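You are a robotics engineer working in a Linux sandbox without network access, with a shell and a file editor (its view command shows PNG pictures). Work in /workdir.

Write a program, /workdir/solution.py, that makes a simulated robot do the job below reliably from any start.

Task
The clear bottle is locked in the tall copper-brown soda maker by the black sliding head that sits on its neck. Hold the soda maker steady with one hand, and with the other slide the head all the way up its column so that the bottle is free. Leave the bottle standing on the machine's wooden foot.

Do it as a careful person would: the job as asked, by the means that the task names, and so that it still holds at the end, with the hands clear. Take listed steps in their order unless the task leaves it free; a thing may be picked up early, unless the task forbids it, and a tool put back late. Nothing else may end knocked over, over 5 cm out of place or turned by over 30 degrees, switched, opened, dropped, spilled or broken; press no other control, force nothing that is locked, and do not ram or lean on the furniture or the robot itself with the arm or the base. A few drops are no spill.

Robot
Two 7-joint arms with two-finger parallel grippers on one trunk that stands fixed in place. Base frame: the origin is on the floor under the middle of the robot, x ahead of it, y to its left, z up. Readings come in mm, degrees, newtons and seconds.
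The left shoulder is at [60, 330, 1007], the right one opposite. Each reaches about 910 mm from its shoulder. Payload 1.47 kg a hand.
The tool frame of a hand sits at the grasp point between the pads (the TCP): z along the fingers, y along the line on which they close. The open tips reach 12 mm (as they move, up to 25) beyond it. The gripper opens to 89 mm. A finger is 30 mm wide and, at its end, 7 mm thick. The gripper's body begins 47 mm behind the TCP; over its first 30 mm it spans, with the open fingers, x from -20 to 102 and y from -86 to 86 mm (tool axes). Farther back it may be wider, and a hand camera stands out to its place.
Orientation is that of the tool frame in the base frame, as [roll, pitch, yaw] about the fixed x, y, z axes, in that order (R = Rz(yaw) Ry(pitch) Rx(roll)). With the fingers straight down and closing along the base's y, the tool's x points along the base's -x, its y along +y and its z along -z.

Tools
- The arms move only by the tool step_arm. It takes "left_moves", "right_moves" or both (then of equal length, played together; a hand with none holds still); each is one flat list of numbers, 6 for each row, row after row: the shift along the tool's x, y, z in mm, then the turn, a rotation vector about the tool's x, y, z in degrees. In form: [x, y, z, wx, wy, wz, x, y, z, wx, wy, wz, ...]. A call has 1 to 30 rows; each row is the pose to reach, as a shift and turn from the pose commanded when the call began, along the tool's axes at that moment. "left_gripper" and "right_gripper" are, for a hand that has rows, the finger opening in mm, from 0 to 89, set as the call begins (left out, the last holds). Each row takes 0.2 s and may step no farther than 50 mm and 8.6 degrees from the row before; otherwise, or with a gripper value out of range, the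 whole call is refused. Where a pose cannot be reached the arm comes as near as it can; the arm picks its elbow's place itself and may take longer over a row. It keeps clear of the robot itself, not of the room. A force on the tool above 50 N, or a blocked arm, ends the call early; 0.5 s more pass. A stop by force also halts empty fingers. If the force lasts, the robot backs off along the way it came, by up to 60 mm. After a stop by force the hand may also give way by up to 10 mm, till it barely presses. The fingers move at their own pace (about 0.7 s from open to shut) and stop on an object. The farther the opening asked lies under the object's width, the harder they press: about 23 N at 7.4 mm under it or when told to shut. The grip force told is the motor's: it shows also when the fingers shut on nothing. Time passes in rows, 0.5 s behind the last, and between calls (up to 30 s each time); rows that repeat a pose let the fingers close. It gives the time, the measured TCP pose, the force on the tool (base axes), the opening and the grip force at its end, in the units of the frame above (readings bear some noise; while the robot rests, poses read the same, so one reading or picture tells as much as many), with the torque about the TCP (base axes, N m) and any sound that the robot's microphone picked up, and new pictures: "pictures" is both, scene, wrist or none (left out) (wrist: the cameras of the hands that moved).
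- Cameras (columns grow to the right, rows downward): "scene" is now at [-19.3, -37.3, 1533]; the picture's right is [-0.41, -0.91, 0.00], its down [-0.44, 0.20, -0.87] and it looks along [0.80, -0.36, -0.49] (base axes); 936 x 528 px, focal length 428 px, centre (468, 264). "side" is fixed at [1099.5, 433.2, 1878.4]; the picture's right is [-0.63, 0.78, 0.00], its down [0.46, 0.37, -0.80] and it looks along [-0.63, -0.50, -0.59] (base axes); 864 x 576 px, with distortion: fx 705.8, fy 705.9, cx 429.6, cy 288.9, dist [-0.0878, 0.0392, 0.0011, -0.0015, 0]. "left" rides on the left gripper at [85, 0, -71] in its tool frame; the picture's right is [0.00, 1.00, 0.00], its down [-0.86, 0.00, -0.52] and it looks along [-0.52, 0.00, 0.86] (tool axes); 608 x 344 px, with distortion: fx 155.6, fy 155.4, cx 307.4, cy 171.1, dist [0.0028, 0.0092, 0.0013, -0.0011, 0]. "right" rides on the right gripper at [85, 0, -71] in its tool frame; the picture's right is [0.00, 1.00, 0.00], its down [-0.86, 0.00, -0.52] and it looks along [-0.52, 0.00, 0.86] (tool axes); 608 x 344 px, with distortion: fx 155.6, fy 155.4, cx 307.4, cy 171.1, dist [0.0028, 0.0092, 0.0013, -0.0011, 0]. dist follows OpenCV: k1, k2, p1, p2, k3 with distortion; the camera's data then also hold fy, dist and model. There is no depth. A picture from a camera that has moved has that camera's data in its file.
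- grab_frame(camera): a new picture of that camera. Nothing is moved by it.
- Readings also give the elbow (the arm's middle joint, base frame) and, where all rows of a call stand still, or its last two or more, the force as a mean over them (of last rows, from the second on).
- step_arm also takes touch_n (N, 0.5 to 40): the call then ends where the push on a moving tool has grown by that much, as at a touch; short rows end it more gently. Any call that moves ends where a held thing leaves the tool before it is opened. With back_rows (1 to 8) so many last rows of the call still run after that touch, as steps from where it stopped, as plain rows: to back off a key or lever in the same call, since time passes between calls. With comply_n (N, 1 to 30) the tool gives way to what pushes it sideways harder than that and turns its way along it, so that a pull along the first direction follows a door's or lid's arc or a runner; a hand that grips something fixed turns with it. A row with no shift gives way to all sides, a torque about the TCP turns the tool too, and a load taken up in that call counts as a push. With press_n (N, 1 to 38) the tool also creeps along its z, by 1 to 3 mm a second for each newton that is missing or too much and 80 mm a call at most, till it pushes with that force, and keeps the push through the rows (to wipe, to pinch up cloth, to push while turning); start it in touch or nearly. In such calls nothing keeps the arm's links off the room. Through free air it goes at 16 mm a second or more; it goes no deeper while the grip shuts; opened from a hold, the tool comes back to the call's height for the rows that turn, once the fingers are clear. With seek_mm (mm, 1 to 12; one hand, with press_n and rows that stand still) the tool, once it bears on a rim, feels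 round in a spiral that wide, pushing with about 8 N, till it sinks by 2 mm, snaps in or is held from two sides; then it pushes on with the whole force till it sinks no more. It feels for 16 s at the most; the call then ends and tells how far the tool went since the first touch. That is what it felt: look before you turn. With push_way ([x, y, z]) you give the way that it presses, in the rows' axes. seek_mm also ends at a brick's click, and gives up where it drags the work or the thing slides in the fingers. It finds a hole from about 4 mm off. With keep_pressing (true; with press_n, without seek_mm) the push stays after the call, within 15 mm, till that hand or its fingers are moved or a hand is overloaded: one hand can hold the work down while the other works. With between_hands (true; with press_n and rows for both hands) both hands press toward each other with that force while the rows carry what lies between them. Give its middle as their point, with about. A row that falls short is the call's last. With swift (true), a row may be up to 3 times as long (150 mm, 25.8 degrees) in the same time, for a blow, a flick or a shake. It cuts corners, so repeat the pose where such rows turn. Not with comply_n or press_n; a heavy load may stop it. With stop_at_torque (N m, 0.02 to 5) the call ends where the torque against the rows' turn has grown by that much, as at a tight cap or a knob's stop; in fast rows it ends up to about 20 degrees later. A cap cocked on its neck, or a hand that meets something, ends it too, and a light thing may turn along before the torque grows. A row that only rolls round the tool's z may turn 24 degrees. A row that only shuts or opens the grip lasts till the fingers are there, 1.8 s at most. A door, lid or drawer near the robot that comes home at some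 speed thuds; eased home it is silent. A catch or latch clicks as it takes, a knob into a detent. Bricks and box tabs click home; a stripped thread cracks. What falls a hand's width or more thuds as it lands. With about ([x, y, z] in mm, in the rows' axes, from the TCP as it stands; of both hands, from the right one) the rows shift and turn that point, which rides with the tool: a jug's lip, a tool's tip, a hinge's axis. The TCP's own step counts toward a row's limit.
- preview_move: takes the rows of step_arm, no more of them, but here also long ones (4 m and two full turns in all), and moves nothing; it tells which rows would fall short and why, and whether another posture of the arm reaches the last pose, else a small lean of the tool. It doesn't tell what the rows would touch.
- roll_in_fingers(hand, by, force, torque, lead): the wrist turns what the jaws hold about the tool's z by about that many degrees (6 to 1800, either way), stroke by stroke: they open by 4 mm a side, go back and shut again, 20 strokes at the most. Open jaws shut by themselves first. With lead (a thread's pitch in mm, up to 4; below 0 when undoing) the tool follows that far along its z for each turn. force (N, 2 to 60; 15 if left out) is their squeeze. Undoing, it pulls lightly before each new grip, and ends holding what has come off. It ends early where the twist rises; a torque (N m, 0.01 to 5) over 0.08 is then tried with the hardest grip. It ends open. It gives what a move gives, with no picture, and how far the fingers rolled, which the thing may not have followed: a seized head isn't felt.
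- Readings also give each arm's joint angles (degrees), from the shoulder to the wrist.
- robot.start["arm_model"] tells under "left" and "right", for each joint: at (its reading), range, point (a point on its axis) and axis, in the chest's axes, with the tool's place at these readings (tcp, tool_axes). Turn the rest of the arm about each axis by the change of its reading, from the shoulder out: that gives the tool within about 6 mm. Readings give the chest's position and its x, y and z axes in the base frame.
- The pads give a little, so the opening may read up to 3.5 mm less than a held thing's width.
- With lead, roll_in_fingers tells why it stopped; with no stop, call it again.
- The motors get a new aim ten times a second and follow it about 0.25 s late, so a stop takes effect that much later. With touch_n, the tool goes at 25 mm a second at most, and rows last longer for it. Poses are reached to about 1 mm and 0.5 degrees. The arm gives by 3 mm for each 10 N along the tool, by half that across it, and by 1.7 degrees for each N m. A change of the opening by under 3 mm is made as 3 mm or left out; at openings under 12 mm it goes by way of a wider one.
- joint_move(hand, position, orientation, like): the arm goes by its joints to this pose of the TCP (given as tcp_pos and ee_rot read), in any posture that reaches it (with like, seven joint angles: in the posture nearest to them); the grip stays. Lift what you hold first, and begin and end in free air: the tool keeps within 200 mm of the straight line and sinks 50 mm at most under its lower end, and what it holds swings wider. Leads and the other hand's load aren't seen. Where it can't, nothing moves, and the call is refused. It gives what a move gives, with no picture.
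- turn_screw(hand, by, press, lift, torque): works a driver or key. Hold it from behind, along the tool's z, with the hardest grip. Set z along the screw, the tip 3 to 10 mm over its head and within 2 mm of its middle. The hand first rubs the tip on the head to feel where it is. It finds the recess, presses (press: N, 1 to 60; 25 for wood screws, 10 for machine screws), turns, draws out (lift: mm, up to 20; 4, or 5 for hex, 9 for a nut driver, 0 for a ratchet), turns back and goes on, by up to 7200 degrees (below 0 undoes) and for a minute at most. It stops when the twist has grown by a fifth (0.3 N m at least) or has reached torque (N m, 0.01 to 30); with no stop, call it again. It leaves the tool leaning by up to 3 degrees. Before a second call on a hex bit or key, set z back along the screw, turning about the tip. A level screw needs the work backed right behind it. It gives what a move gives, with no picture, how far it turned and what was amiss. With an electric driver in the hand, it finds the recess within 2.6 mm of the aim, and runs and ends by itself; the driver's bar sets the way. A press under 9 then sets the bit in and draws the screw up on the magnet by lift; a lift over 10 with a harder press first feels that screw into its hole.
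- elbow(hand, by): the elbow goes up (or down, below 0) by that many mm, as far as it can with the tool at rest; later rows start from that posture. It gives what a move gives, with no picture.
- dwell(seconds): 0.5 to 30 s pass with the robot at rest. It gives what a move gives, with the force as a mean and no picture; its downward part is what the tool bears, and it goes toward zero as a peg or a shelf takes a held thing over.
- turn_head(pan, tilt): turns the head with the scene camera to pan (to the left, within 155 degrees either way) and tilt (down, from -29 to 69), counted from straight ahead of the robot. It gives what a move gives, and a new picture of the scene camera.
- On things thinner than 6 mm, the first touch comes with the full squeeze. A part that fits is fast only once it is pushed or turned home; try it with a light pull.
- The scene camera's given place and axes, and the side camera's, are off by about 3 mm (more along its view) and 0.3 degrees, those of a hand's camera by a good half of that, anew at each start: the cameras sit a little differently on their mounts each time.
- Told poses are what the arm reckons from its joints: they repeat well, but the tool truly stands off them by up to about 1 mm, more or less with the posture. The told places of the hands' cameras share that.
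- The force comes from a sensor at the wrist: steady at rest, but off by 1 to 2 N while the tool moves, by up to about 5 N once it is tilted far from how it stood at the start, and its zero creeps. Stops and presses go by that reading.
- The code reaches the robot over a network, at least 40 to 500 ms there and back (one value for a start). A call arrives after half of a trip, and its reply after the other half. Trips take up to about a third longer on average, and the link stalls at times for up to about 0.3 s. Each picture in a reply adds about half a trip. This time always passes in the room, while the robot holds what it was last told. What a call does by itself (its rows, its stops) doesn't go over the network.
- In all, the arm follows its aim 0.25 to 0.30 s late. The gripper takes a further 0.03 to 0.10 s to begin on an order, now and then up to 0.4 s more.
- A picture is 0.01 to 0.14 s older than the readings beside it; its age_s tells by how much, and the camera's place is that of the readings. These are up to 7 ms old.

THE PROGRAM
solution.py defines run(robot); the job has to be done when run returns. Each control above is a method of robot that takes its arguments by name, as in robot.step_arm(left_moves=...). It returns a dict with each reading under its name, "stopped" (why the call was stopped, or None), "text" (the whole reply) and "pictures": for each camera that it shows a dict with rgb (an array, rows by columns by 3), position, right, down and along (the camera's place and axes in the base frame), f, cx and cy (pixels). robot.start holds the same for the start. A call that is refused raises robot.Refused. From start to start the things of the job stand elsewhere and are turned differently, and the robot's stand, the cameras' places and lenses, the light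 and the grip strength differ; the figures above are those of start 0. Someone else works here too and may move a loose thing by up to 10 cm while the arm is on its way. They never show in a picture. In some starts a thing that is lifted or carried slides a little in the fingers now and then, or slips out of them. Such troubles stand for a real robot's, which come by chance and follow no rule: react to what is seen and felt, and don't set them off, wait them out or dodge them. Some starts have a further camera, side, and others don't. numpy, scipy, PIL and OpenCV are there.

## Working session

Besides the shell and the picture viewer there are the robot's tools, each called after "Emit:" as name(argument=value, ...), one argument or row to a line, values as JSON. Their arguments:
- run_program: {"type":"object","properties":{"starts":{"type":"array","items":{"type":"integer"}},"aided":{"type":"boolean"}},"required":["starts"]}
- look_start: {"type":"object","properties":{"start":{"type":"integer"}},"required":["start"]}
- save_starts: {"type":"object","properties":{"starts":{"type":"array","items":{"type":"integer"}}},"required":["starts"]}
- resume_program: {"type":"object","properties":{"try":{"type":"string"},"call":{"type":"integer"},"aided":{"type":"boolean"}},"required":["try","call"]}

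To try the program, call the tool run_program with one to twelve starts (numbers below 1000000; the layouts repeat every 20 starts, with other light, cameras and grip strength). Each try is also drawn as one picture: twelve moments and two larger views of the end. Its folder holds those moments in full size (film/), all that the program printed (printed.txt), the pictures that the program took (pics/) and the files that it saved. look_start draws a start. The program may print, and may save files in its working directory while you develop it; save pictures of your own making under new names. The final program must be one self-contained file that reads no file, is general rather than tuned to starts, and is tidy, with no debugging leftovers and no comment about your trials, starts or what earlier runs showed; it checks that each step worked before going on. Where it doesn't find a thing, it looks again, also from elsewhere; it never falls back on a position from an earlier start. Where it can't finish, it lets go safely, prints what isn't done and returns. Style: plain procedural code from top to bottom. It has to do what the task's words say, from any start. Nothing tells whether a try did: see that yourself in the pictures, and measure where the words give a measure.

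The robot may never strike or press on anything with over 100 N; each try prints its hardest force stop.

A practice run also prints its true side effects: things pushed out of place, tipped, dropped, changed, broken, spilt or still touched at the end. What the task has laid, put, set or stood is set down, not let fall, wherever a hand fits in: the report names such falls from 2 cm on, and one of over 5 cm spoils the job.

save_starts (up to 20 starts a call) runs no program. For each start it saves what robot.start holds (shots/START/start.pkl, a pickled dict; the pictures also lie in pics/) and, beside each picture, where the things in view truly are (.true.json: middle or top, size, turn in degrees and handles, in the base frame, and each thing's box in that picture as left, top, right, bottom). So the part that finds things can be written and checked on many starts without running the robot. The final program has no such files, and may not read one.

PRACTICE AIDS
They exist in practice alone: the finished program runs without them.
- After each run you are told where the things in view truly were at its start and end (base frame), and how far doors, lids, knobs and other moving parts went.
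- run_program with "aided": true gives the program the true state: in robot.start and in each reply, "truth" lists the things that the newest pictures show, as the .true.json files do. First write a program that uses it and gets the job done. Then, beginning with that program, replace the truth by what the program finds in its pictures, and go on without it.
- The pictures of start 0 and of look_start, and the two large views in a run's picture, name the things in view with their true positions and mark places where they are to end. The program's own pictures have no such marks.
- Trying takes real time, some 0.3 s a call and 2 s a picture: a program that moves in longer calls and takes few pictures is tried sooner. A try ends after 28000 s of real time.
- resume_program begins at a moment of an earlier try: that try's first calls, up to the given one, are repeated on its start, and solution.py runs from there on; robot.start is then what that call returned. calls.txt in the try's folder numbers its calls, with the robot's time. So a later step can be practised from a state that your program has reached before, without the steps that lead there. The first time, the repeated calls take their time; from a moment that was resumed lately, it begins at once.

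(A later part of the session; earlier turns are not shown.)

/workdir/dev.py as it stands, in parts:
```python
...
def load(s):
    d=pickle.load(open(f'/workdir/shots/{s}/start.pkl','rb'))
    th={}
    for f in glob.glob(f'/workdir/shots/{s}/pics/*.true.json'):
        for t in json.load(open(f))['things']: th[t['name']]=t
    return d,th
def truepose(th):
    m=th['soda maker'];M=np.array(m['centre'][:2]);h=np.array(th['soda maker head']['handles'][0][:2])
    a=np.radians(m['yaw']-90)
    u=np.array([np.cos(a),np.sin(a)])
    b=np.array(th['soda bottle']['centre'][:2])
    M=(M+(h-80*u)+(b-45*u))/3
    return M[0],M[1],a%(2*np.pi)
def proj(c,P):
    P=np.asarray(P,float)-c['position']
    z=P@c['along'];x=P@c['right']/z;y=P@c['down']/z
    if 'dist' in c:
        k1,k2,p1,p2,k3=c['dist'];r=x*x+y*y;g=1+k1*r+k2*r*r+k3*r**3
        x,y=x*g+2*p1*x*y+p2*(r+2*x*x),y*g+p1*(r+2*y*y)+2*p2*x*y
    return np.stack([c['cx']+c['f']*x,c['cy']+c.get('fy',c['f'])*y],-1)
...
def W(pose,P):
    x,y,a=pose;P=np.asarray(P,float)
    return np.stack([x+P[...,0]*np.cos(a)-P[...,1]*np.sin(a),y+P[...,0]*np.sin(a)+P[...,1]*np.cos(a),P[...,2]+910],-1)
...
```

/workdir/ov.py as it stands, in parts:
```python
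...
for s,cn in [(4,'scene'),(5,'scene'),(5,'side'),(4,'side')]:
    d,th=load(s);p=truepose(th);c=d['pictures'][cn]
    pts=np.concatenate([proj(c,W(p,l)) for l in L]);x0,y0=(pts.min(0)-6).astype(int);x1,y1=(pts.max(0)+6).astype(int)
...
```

View /workdir/pics/ov.png

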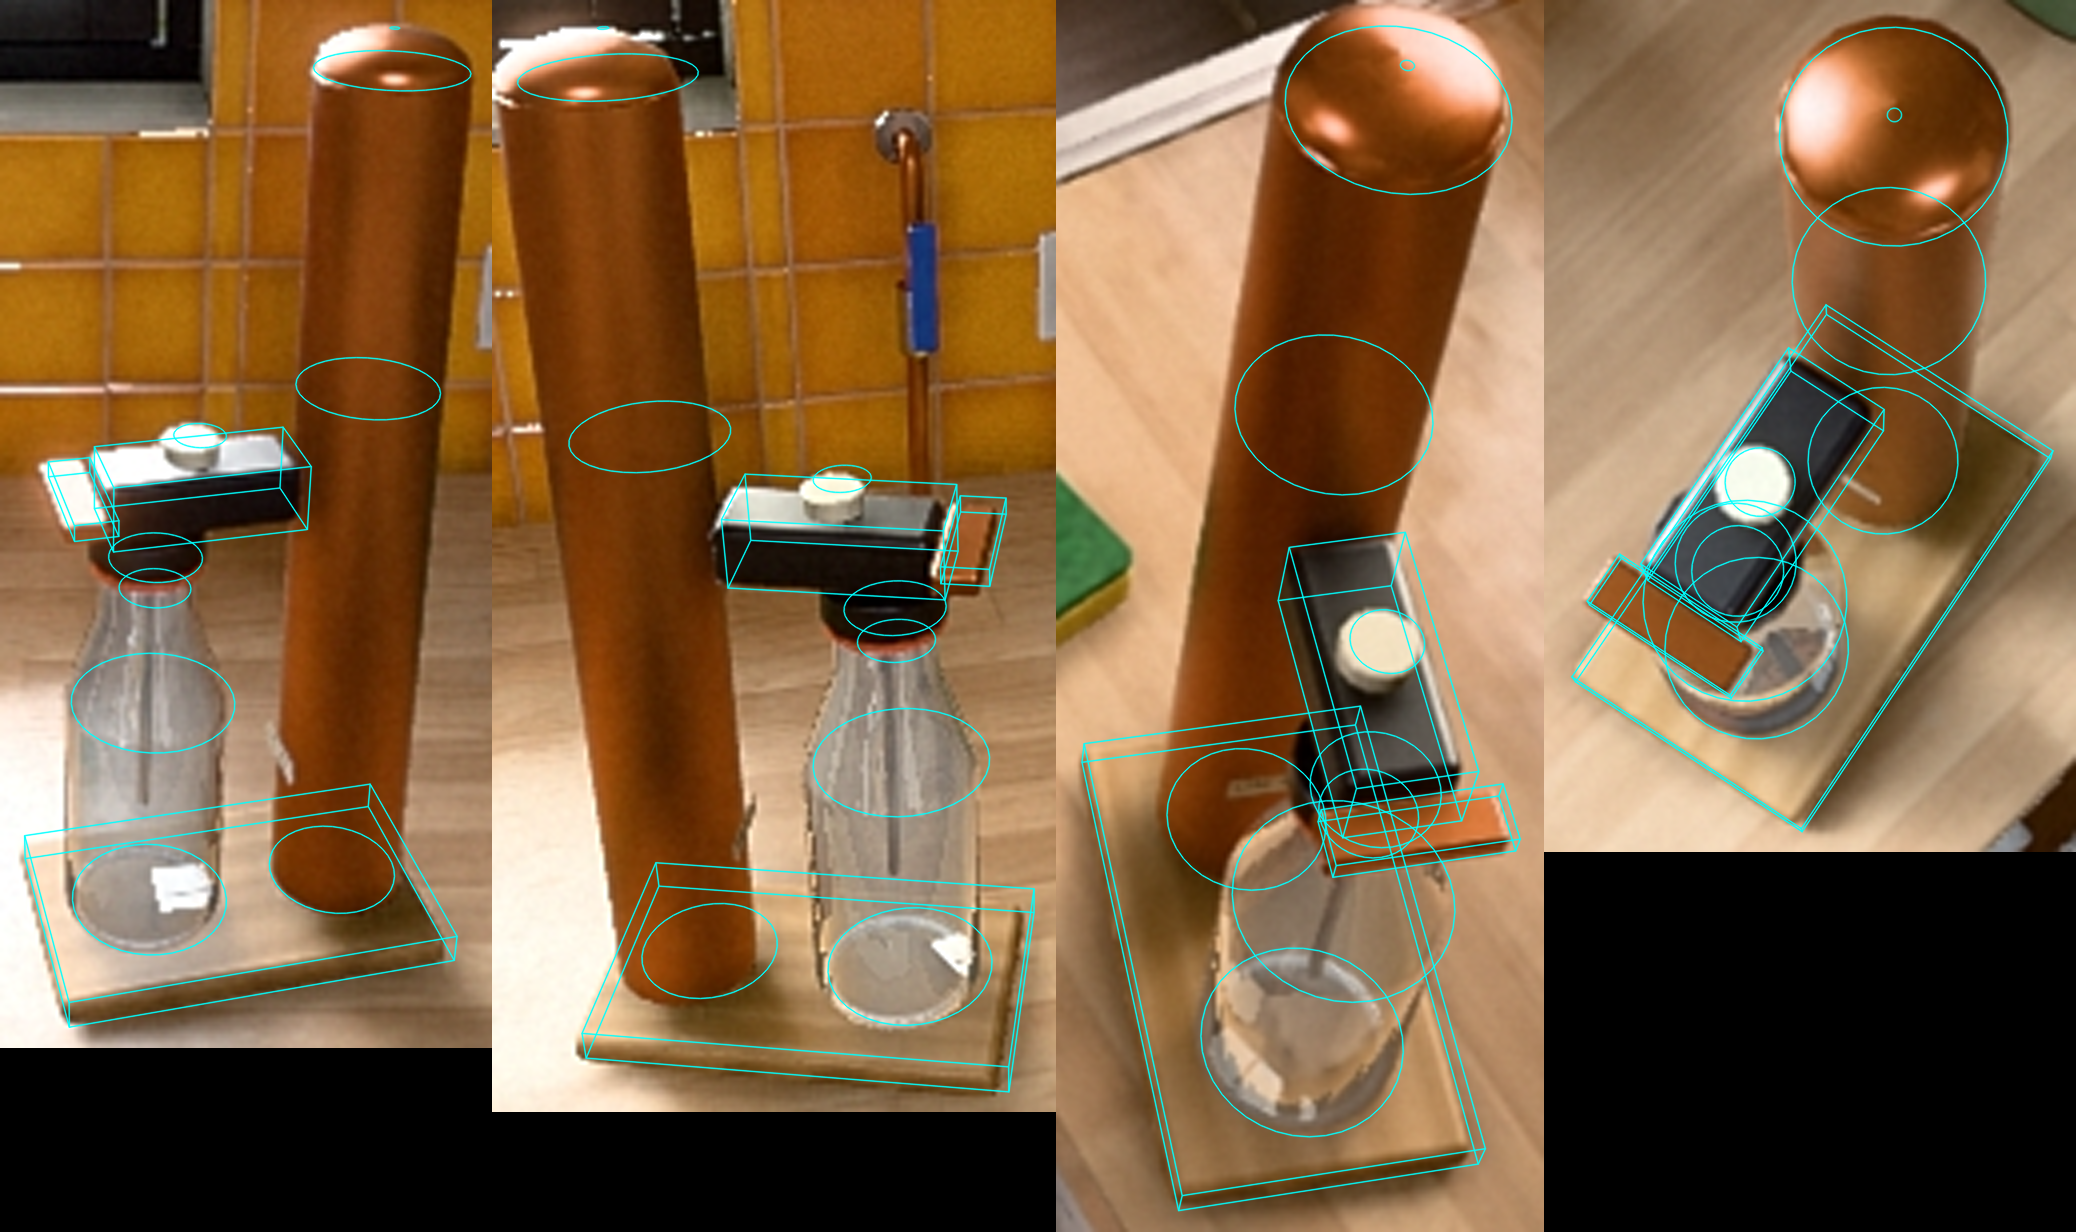

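```bash
cd /workdir; python3 - <<'E'
from dev import *
# top-down orthophotos on the counter plane
def ortho(c,z=910):
    xs=np.arange(1250,400,-1.5);ys=np.arange(500,-1000,-1.5)
    X,Y=np.meshgrid(xs,ys,indexing='ij');P=np.stack([X,Y,X*0+z],-1)
    q=proj(c,P).astype(np.float32)-.5
    im=cv2.remap(c['rgb'],q[...,0],q[...,1],cv2.INTER_LINEAR)
    for x in range(500,1250,100): r=int((1250-x)/1.5);im[r,::3]=(0,255,255);cv2.putText(im,str(x),(2,r),0,.4,(0,255,255))
    for y in range(-900,500,100): r=int((500-y)/1.5);im[::3,r]=(0,255,255);cv2.putText(im,str(y),(r,12),0,.4,(0,255,255))
    return im
ims=[]
for s,cn in [(10,'side'),(12,'side'),(0,'scene'),(17,'scene'),(5,'scene'),(8,'side')]:
    d,th=load(s);ims.append(ortho(d['pictures'][cn]))
cv2.imwrite('pics/ortho.png',np.vstack([np.hstack(ims[i:i+2]) for i in (0,2,4)])[...,::-1])
E
```

```text
(no output)
```

View /workdir/pics/ortho.png

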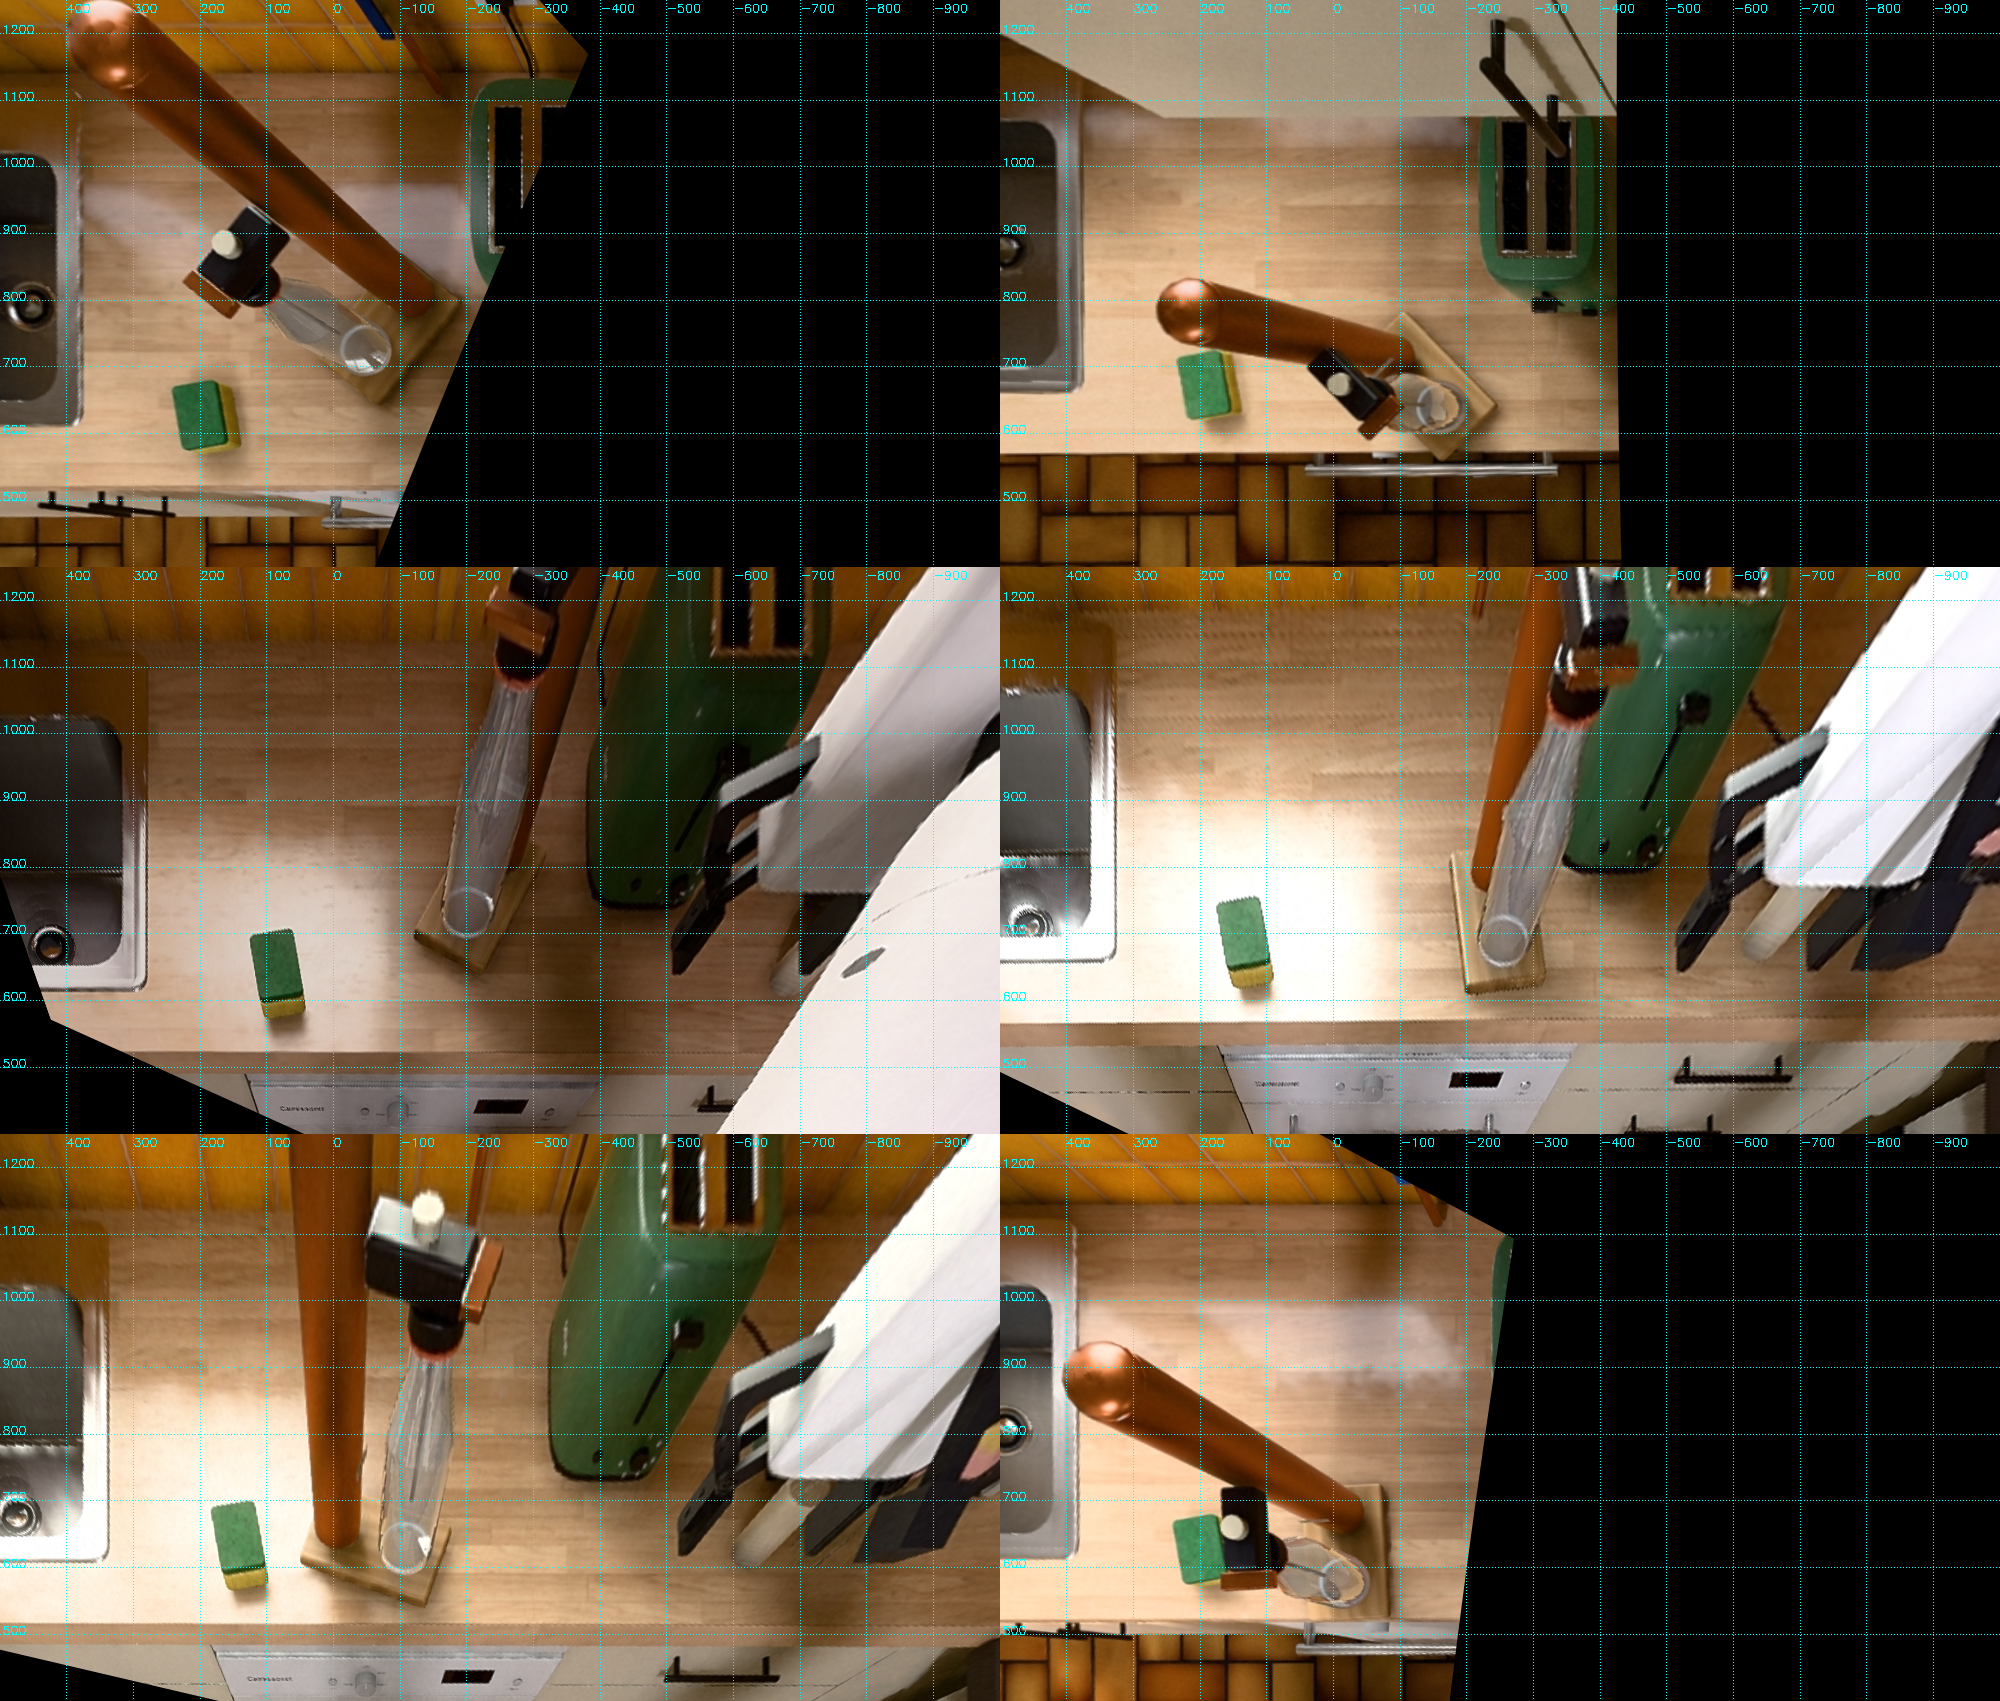

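```bash
cd /workdir; cat > kin.py <<'E'
import numpy as np
from scipy.spatial.transform import Rotation as Rot
def rot(ax,a):
    x,y,z=ax;c,s=np.cos(a),np.sin(a);t=1-c
    return np.array([[t*x*x+c,t*x*y-s*z,t*x*z+s*y],[t*x*y+s*z,t*y*y+c,t*y*z-s*x],[t*x*z-s*y,t*y*z+s*x,t*z*z+c]])
def arm(start,hand):
    m=start['arm_model'][hand];C=np.array(start['chest position'])
    ax=np.array(m['axis']);ax/=np.linalg.norm(ax,axis=1)[:,None]
    return dict(at=np.radians(m['at']),lim=np.radians(m['range']),pt=np.array(m['point'])+C,ax=ax,tcp=np.array(m['tcp'])+C,R=Rot.from_matrix(np.array(m['tool_axes']).T).as_matrix())
def fk(A,q):
    R=np.eye(3);t=np.zeros(3);P=[];X=[]
    for i in range(7):
        p=R@A['pt'][i]+t;x=R@A['ax'][i];P.append(p);X.append(x)
        Q=rot(x,q[i]-A['at'][i]);R=Q@R;t=Q@(t-p)+p
    return R@A['tcp']+t,R@A['R'],np.array(P),np.array(X)
def ik(A,p,R,q,n=60,margin=np.radians(4)):
    q=q.copy()
    for k in range(n):
        p0,R0,P,X=fk(A,q)
        e=np.r_[p-p0,200*Rot.from_matrix(R@R0.T).as_rotvec()]
        if np.linalg.norm(e)<.3: return q,True
        J=np.r_[np.cross(X,p0-P).T,200*X.T]
        d=J.T@np.linalg.solve(J@J.T+100*np.eye(6),e)
        d*=min(1,.4/np.abs(d).max())
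        q=np.clip(q+d,A['lim'][:,0]+margin,A['lim'][:,1]-margin)
    return q,False
E
cat > reach.py <<'E'
from dev import *
from kin import *
rng=np.random.default_rng(0)
for s in range(20):
    d,th=load(s);p=truepose(th);col=W(p,[-58,0,0])
    print(s,'col',col[:2].round(),'phi',round(np.degrees(p[2])),end=' ')
    for hand,sg in (('right',1),('left',-1)):
        A=arm(d,hand);best=None;o=[]
        for t in range(60,135,10):
            a=p[2]+sg*np.radians(t);z=-np.array([np.cos(a),np.sin(a),0])
            w=np.r_[col[:2],1100]-247*z-A['pt'][0]
            al=w@z;pe=np.sqrt(w@w-al*al)
            o.append(round(np.hypot(al,pe-76)))
        print(hand,o,end=' ')
    print()
E
python3 reach.py; python3 - <<'E'
import sys;sys.path.insert(0,'/workdir')
from dev import *
from kin import *
d,_=load(1)
for h in('left','right'):
    A=arm(d,h);p,R,P,X=fk(A,np.zeros(7));print(h,p.round(1),R.round(3),P.round(1),X.round(3),sep='\n')
for s in (0,17):
  d2,_=load(s)
  for h in('left','right'):
    p,R,P,X=fk(arm(d,h),np.radians(d2[h+'_joint angles']));print(p.round(1),d2[h+'_tcp_pos'],P[3].round(),d2[h+'_elbow'])
E
```

```text
0 col [ 799. -244.] phi 152 right [497, 512, 538, 571, 610, 653, 697, 742] left [738, 773, 813, 855, 900, 945, 988, 1030] 
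1 col [ 796. -122.] phi 171 right [532, 557, 590, 629, 672, 716, 761, 804] left [634, 660, 693, 732, 775, 819, 864, 908] 
2 col [670. -60.] phi 157 right [415, 419, 433, 457, 490, 529, 572, 616] left [534, 571, 612, 656, 701, 745, 788, 827] 
3 col [838. -28.] phi 165 right [584, 597, 620, 652, 689, 731, 774, 819] left [661, 696, 736, 780, 824, 869, 912, 953] 
4 col [ 676. -136.] phi 102 right [417, 400, 394, 397, 398, 394, 399, 415] left [792, 835, 875, 912, 945, 973, 996, 1013] 
5 col [649. -13.] phi 251 right [704, 745, 784, 819, 850, 876, 897, 911] left [466, 444, 432, 430, 435, 431, 430, 439] 
6 col [ 779. -104.] phi 151 right [501, 504, 518, 541, 573, 611, 653, 697] left [671, 710, 753, 798, 842, 886, 927, 966] 
7 col [ 665. -145.] phi 197 right [484, 526, 570, 615, 659, 701, 740, 775] left [521, 516, 521, 536, 560, 593, 631, 674] 
8 col [676. -20.] phi 183 right [461, 488, 523, 563, 606, 651, 695, 738] left [464, 482, 510, 545, 585, 628, 673, 717] 
9 col [ 797. -192.] phi 181 right [559, 595, 637, 680, 725, 769, 812, 852] left [653, 665, 688, 718, 755, 796, 840, 884] 
10 col [ 798. -121.] phi 141 right [518, 514, 519, 534, 559, 592, 631, 673] left [733, 776, 820, 865, 909, 950, 989, 1024] 
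11 col [ 739. -116.] phi 196 right [552, 593, 636, 681, 725, 768, 808, 846] left [560, 560, 570, 591, 620, 656, 696, 740] 
12 col [710. -94.] phi 224 right [643, 687, 731, 772, 810, 845, 876, 902] left [523, 526, 529, 524, 526, 539, 562, 593] 
13 col [770. -99.] phi 142 right [499, 494, 498, 512, 536, 568, 607, 649] left [697, 739, 784, 829, 872, 914, 953, 988] 
14 col [727. -67.] phi 157 right [465, 470, 486, 512, 546, 585, 628, 673] left [591, 628, 669, 713, 758, 802, 845, 884] 
15 col [ 808. -167.] phi 129 right [518, 516, 513, 519, 536, 562, 596, 635] left [807, 851, 896, 940, 982, 1021, 1056, 1086] 
16 col [ 746. -162.] phi 133 right [460, 456, 455, 464, 485, 514, 550, 591] left [730, 773, 818, 862, 905, 946, 983, 1016] 
17 col [ 769. -233.] phi 187 right [559, 599, 643, 688, 732, 775, 815, 852] left [652, 655, 669, 692, 723, 760, 802, 846] 
18 col [ 746. -128.] phi 141 right [467, 462, 467, 482, 507, 540, 579, 622] left [686, 728, 772, 817, 861, 903, 942, 978] 
19 col [ 764. -103.] phi 166 right [495, 514, 542, 577, 617, 660, 705, 749] left [609, 639, 676, 717, 761, 806, 850, 893] 
left
[ -40.9  330.1 1889.1]
[[-1. -0.  0.]
 [ 0. -1. -0.]
 [ 0. -0.  1.]]
[[  59.9  330.1 1006.9]
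 [  59.9  330.1 1006.9]
 [  60.   330.1 1299.9]
 [ 112.5  330.1 1299.9]
 [  35.   330.2 1642.3]
 [  35.   330.2 1642.3]
 [ -41.   330.1 1739.3]]
[[ 0.  0. -1.]
 [-0.  1.  0.]
 [-0. -0. -1.]
 [ 0.  1.  0.]
 [-0. -0. -1.]
 [ 0.  1. -0.]
 [-0.  0. -1.]]
right
[ -41.  -330.  1889.2]
[[-1.  0.  0.]
 [-0. -1. -0.]
 [ 0. -0.  1.]]
[[  59.9 -329.9 1006.9]
 [  59.9 -329.9 1006.9]
 [  59.9 -329.9 1299.9]
 [ 112.4 -329.9 1299.9]
 [  34.9 -329.9 1642.4]
 [  34.9 -329.9 1642.4]
 [ -41.  -330.  1739.4]]
[[ 0.  0.  1.]
 [ 0.  1.  0.]
 [ 0.  0.  1.]
 [-0.  1.  0.]
 [ 0. -0.  1.]
 [-0.  1.  0.]
 [ 0. -0.  1.]]
[ 433.7  329.9 1229.6] [433.8, 329.9, 1229.4] [ 137.  493. 1244.] [137.0, 493.1, 1244.1]
[ 327.3 -329.4 1228.9] [327.2, -329.9, 1229.0] [ -10. -206. 1268.] [-10.0, -206.2, 1269.1]
[ 433.2  329.2 1229.1] [433.2, 329.5, 1229.3] [  78.  225. 1285.] [78.1, 225.0, 1285.2]
[ 326.9 -329.8 1229.3] [327.1, -329.7, 1229.8] [  56. -520. 1236.] [56.2, -520.0, 1236.0]
```

```bash
cd /workdir; cat > solution.py <<'E'
import numpy as np, pickle, time
from scipy.spatial.transform import Rotation as Rot
def eul(R): return Rot.from_matrix(R).as_euler('xyz',degrees=True).tolist()
def run(robot):
    out=[]
    r=robot.turn_head(pan=-15,tilt=30)
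    c=r['pictures']['scene']
    p=c['position']+430*c['along']
    z=-c['right']; x=-c['along']; R=np.c_[x,np.cross(z,x),z]
    p=p+60*z
    t=time.time()
    r=robot.joint_move(hand='right',position=p.tolist(),orientation=eul(R))
    print(r['text'],time.time()-t)
    for g in (89,68,30,8):
        r=robot.step_arm(right_moves=[0]*6,right_gripper=g,pictures='both')
        print(r['text']);out.append(r)
    r=robot.step_arm(right_moves=sum([[0,0,0,0,0,-k*7.5] for k in range(1,13)],[]),right_gripper=89,pictures='both')
    print(r['text']);out.append(r)
    r=robot.step_arm(right_moves=[0]*6,right_gripper=89,pictures='both')
    out.append(r)
    print(robot.preview_move(right_moves=[0,0,100,0,0,0,0,0,900,0,0,0]))
    pickle.dump(out,open('hand.pkl','wb'))
E
```

```text
(no output)
```

Emit:
run_program(
  starts=[15],
  aided=true,
)

```text
start 15: the program ran to its end; ended at 17 s after 9 calls; force stops 0; side effects: none; picture: runs/002_start15/film.png
truly, at the start (base frame, mm): soda maker middle [771.0, -122.0, 1144.0], turned -141.0 degrees; soda maker head middle [750.0, -96.0, 1158.0], slid to 152.0 (shut 0.0, open 155.0); soda bottle middle [743.0, -87.0, 1028.0], turned -51.0 degrees
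truly, at the end (base frame, mm): soda maker middle [771.0, -122.0, 1144.0], turned -141.0 degrees; soda maker head middle [750.0, -96.0, 1158.0], slid to 152.0 (shut 0.0, open 155.0); soda bottle middle [743.0, -87.0, 1028.0], turned -51.0 degrees; gas button middle [756.0, -103.0, 1189.0], slid to -0.0 (shut 0.0, open 6.0)
truly, parts that move: soda maker head slides from 0 (shut) to 155 (open) mm: 152 at the start, 152 to 152 on the way, 152 at the end; gas button slides from 0 (shut) to 6 (open) mm: -0 at the start, -0 to -0 on the way, -0 at the end
eft_gripper_width: 88.9
left_finger_force: 0.1
left_joint angles: [87.1, -51.3, -32.5, 97.2, -31.1, 125.1, -133.7]
left_elbow: [78.0, 532.1, 1224.8]
right_tcp_pos: [360.8, -60.8, 1315.8]
right_ee_rot: [89.8, -30.0, 165.0]
right_contact_force: [-3.8, 0.5, -2.5]
right_mean force: [-3.73, 0.42, -2.52]
right_moment: [0.36, -0.08, -0.57]
right_gripper_width: 8.2
right_finger_force: 0.0
right_joint angles: [31.8, -20.6, -23.4, 122.1, -91.6, -64.1, 15.5]
right_elbow: [22.0, -378.0, 1297.9]
right joints allow a turn about the tool's z of: [160.0, -190.0]
chest position: [0.0, -0.1, 1006.7]
chest axes: [[1.0, 0.0, 0.0], [0.0, 1.0, 0.0], [0.0, 0.0, 1.0]]
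head pan, tilt: [-14.9, 30.0]
clock: 15.3
left_tcp_pos: [326.7, 330.2, 1229.1]
left_ee_rot: [179.9, 0.1, 180.0]
left_contact_force: [-0.2, 0.2, -0.4]
left_moment: [-0.02, -0.03, 0.0]
left_gripper_width: 88.9
left_finger_force: 0.0
left_joint angles: [87.1, -51.3, -32.5, 97.2, -31.1, 125.1, -133.7]
left_elbow: [78.0, 532.1, 1224.8]
right_tcp_pos: [361.0, -60.9, 1316.6]
right_ee_rot: [90.1, 60.2, 165.3]
right_contact_force: [-4.3, 0.3, -2.8]
right_moment: [0.41, -0.09, -0.66]
right_gripper_width: 88.5
right_finger_force: 0.1
right_joint angles: [31.2, -20.2, -23.0, 121.5, -91.9, -64.6, -74.2]
right_elbow: [22.9, -376.8, 1299.0]
right joints allow a turn about the tool's z of: [250.0, -100.0]
chest position: [0.0, -0.1, 1006.7]
chest axes: [[1.0, 0.0, 0.0], [0.0, 1.0, 0.0], [0.0, 0.0, 1.0]]
head pan, tilt: [-14.9, 30.0]
{'stopped': None, 'text': 'right hand would fall short: row 2 (row 2: the arm is stretched; short by 523.0 mm and 0.0 degrees; no clear posture reaches the last pose from here)', 'right hand would fall short': 'row 2 (row 2: the arm is stretched; short by 523.0 mm and 0.0 degrees; no clear posture reaches the last pose from here)', 'truth': [{'name': 'soda maker', 'centre': [771.0, -122.0, 1144.0], 'size': [120.0, 200.0, 468.0], 'yaw': -141.0, 'tilt': 0, 'foot_top_z': [910.0, 1378.0]}, {'name': 'soda maker head', 'centre': [750.0, -96.0, 1158.0], 'handles': [[721.0, -60.0, 1168.0]], 'moves': 'slides', 'axis': [0.0, 0.0, -1.0], 'now': 152.0, 'shut_open': [0.0, 155.0]}, {'name': 'soda bottle', 'centre': [743.0, -87.0, 1028.0], 'size': [80.0, 78.0, 204.0], 'yaw': -51.0, 'tilt': 0, 'foot_top_z': [926.0, 1130.0]}, {'name': 'gas button', 'centre': [756.0, -103.0, 1189.0], 'handles': [[756.0, -103.0, 1194.0]], 'moves': 'slides', 'axis': [0.0, 0.0, -1.0], 'now': -0.0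, 'shut_open': [0.0, 6.0]}], 'pictures': {}}
```

```bash
cd /workdir; ls runs/002_start15 runs/002_start15/*/; cat runs/002_start15/calls.txt; head -30 runs/002_start15/printed.txt; cat > handov.py <<'E'
from dev import *
from scipy.spatial.transform import Rotation as Rot
out=pickle.load(open('runs/002_start15/hand.pkl','rb'))
ims=[]
for i in (0,1,2,3,5):
    r=out[i];c=r['pictures']['scene'];p=np.array(r['right_tcp_pos']);R=Rot.from_euler('xyz',r['right_ee_rot'],degrees=True).as_matrix()
    k=2.5;zs=np.arange(-330 if i==5 else -130,40,1/k);ys=np.arange(-125,125,1/k)
    Y,Z=np.meshgrid(ys,zs,indexing='ij');P=p+Z[...,None]*R[:,2]+Y[...,None]*R[:,0 if i==5 else 1]
    q=proj(c,P).astype(np.float32)-.5
    im=cv2.remap(c['rgb'],q[...,0],q[...,1],cv2.INTER_CUBIC)
    for z in range(-320,40,20):
        j=int((z-zs[0])*k)
        if j>=0: im[::3,j]=(255,0,255);cv2.putText(im,str(z),(j-10,12),0,.35,(0,255,255))
    for y in range(-120,125,20): j=int((y+125)*k);im[j,::3]=(255,0,255);cv2.putText(im,str(y),(2,j),0,.35,(0,255,255))
    ims.append(im)
a=np.hstack(ims[:4]);b=np.hstack([ims[4],cv2.resize(out[1]['pictures']['right']['rgb'],(a.shape[1]-ims[4].shape[1],ims[4].shape[0]))])
cv2.imwrite('pics/hand.png',np.vstack([a,b])[...,::-1])
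E
python3 handov.py
```

```text
runs/002_start15:
calls.txt
film
film.png
hand.pkl
pics
printed.txt
solution.py

runs/002_start15/film/:
00_0s.png
01_1s.png
02_1s.png
03_7s.png
04_9s.png
05_10s.png
06_10s.png
07_12s.png
08_15s.png
09_17s.png
10_17s.png
11_17s.png

runs/002_start15/pics/:
000_left.json
000_left.png
000_right.json
000_right.png
000_scene.json
000_scene.png
000_side.json
000_side.png
001_scene.json
001_scene.png
003_right.json
003_right.png
003_scene.json
003_scene.png
004_right.json
004_right.png
004_scene.json
004_scene.png
005_right.json
005_right.png
005_scene.json
005_scene.png
006_right.json
006_right.png
006_scene.json
006_scene.png
007_right.json
007_right.png
007_scene.json
007_scene.png
008_right.json
008_right.png
008_scene.json
008_scene.png
1 1.4 s turn_head
2 6.3 s joint_move
3 7.3 s step_arm
4 8.8 s step_arm
5 10.4 s step_arm
6 12.0 s step_arm
7 15.3 s step_arm
8 16.6 s step_arm
9 17.0 s preview_move
clock: 6.3
left_tcp_pos: [326.8, 330.2, 1229.1]
left_ee_rot: [179.9, 0.1, 180.0]
left_contact_force: [0.0, 0.2, -0.4]
left_moment: [-0.03, 0.0, 0.0]
left_gripper_width: 88.9
left_finger_force: 0.0
left_joint angles: [87.1, -51.3, -32.5, 97.2, -31.1, 125.1, -133.7]
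left_elbow: [78.0, 532.1, 1224.8]
right_tcp_pos: [360.8, -60.7, 1315.3]
right_ee_rot: [89.8, -30.1, 165.0]
right_contact_force: [-3.5, 0.4, -2.2]
right_moment: [0.32, -0.07, -0.53]
right_gripper_width: 88.9
right_finger_force: 0.1
right_joint angles: [31.8, -20.6, -23.4, 122.2, -91.6, -64.1, 15.5]
right_elbow: [22.0, -378.0, 1297.9]
chest position: [0.1, -0.1, 1006.7]
chest axes: [[1.0, 0.0, -0.0001], [0.0, 1.0, 0.0], [0.0001, 0.0, 1.0]]
head pan, tilt: [-14.9, 30.0] 6.652230262756348
clock: 7.3
left_tcp_pos: [326.6, 330.2, 1229.1]
left_ee_rot: [179.9, 0.1, 180.0]
left_contact_force: [-0.1, 0.2, -0.5]
left_mean force: [-0.14, 0.2, -0.33]
left_moment: [-0.04, 0.0, 0.0]
left_gripper_width: 88.9
left_finger_force: 0.1
left_joint angles: [87.1, -51.3, -32.5, 97.2, -31.1, 125.1, -133.7]
left_elbow: [78.0, 532.1, 1224.8]
```

View /workdir/pics/hand.png

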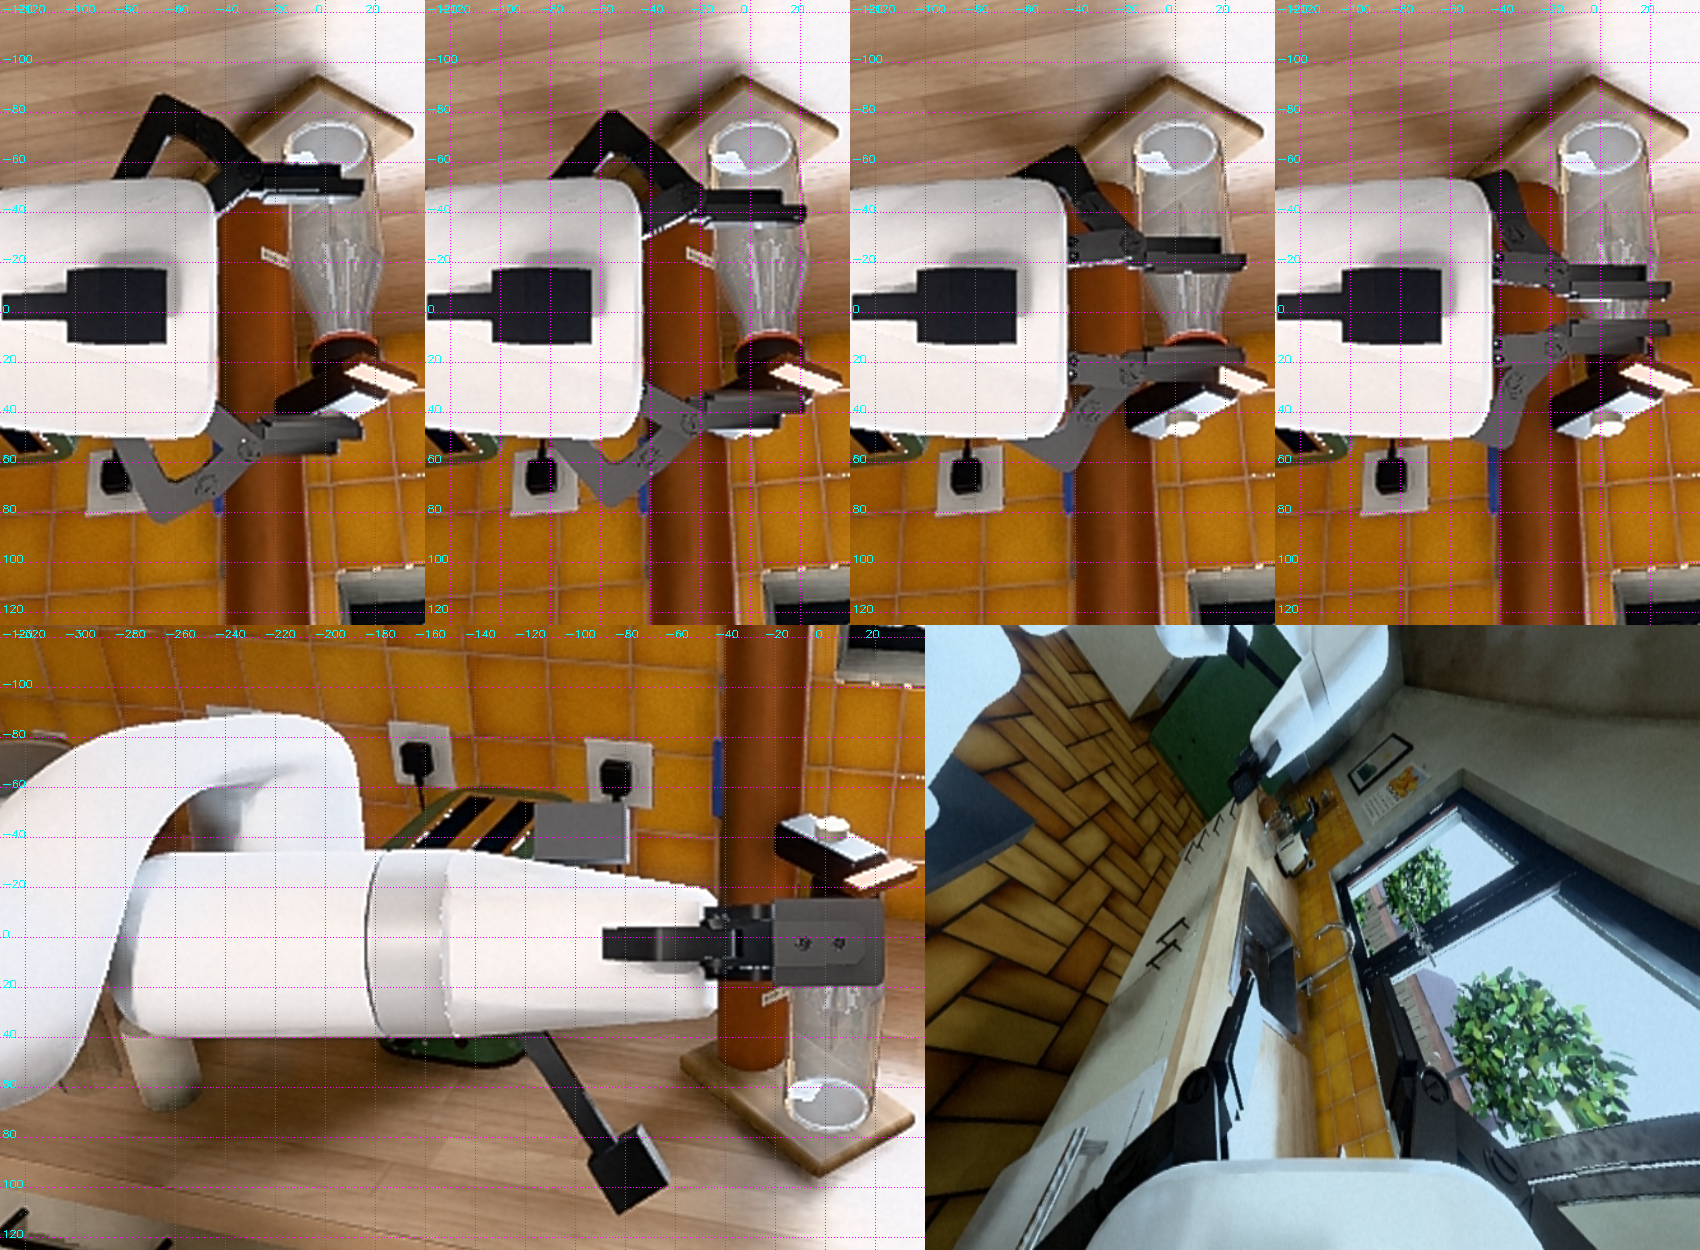

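```bash
cd /workdir; cat > room.py <<'E'
from dev import *
def rb(x0,x1,y0,y1,z0,z1):
    L=[[(x0,y0,z),(x1,y0,z),(x1,y1,z),(x0,y1,z),(x0,y0,z)] for z in (z0,z1)]
    return L+[[(a,b,z0),(a,b,z1)] for a in (x0,x1) for b in (y0,y1)]
ims=[]
for s,cn,sp,cr in [(5,'scene',(0,50),(400,0,800,400)),(15,'scene',(0,100),(536,0,936,400)),(0,'side',(0,0),(0,176,400,576)),(9,'side',(0,0),(0,100,400,500)),(13,'side',(0,100),(0,100,400,500)),(15,'side',(0,100),(0,100,400,500))]:
    d,th=load(s);c=d['pictures'][cn];k=1.6
    im=cv2.resize(c['rgb'][cr[1]:cr[3],cr[0]:cr[2]],None,fx=k,fy=k,interpolation=cv2.INTER_CUBIC)
    for l in rb(740,1020,-545,-385,910,1095)+rb(800,1140,-900,-190,1450,2000):
        P=np.array(l,float)+[*sp,0]
        if ((P-c['position'])@c['along']).min()<300: continue
        q=(proj(c,P)-cr[:2])*k
        cv2.polylines(im,[np.round(q).astype(np.int32)],False,(0,255,255),1,cv2.LINE_AA)
    ims.append(im)
cv2.imwrite('pics/room.png',np.vstack([np.hstack(ims[:3]),np.hstack(ims[3:])])[...,::-1])
E
python3 room.py
```

```text
(no output)
```

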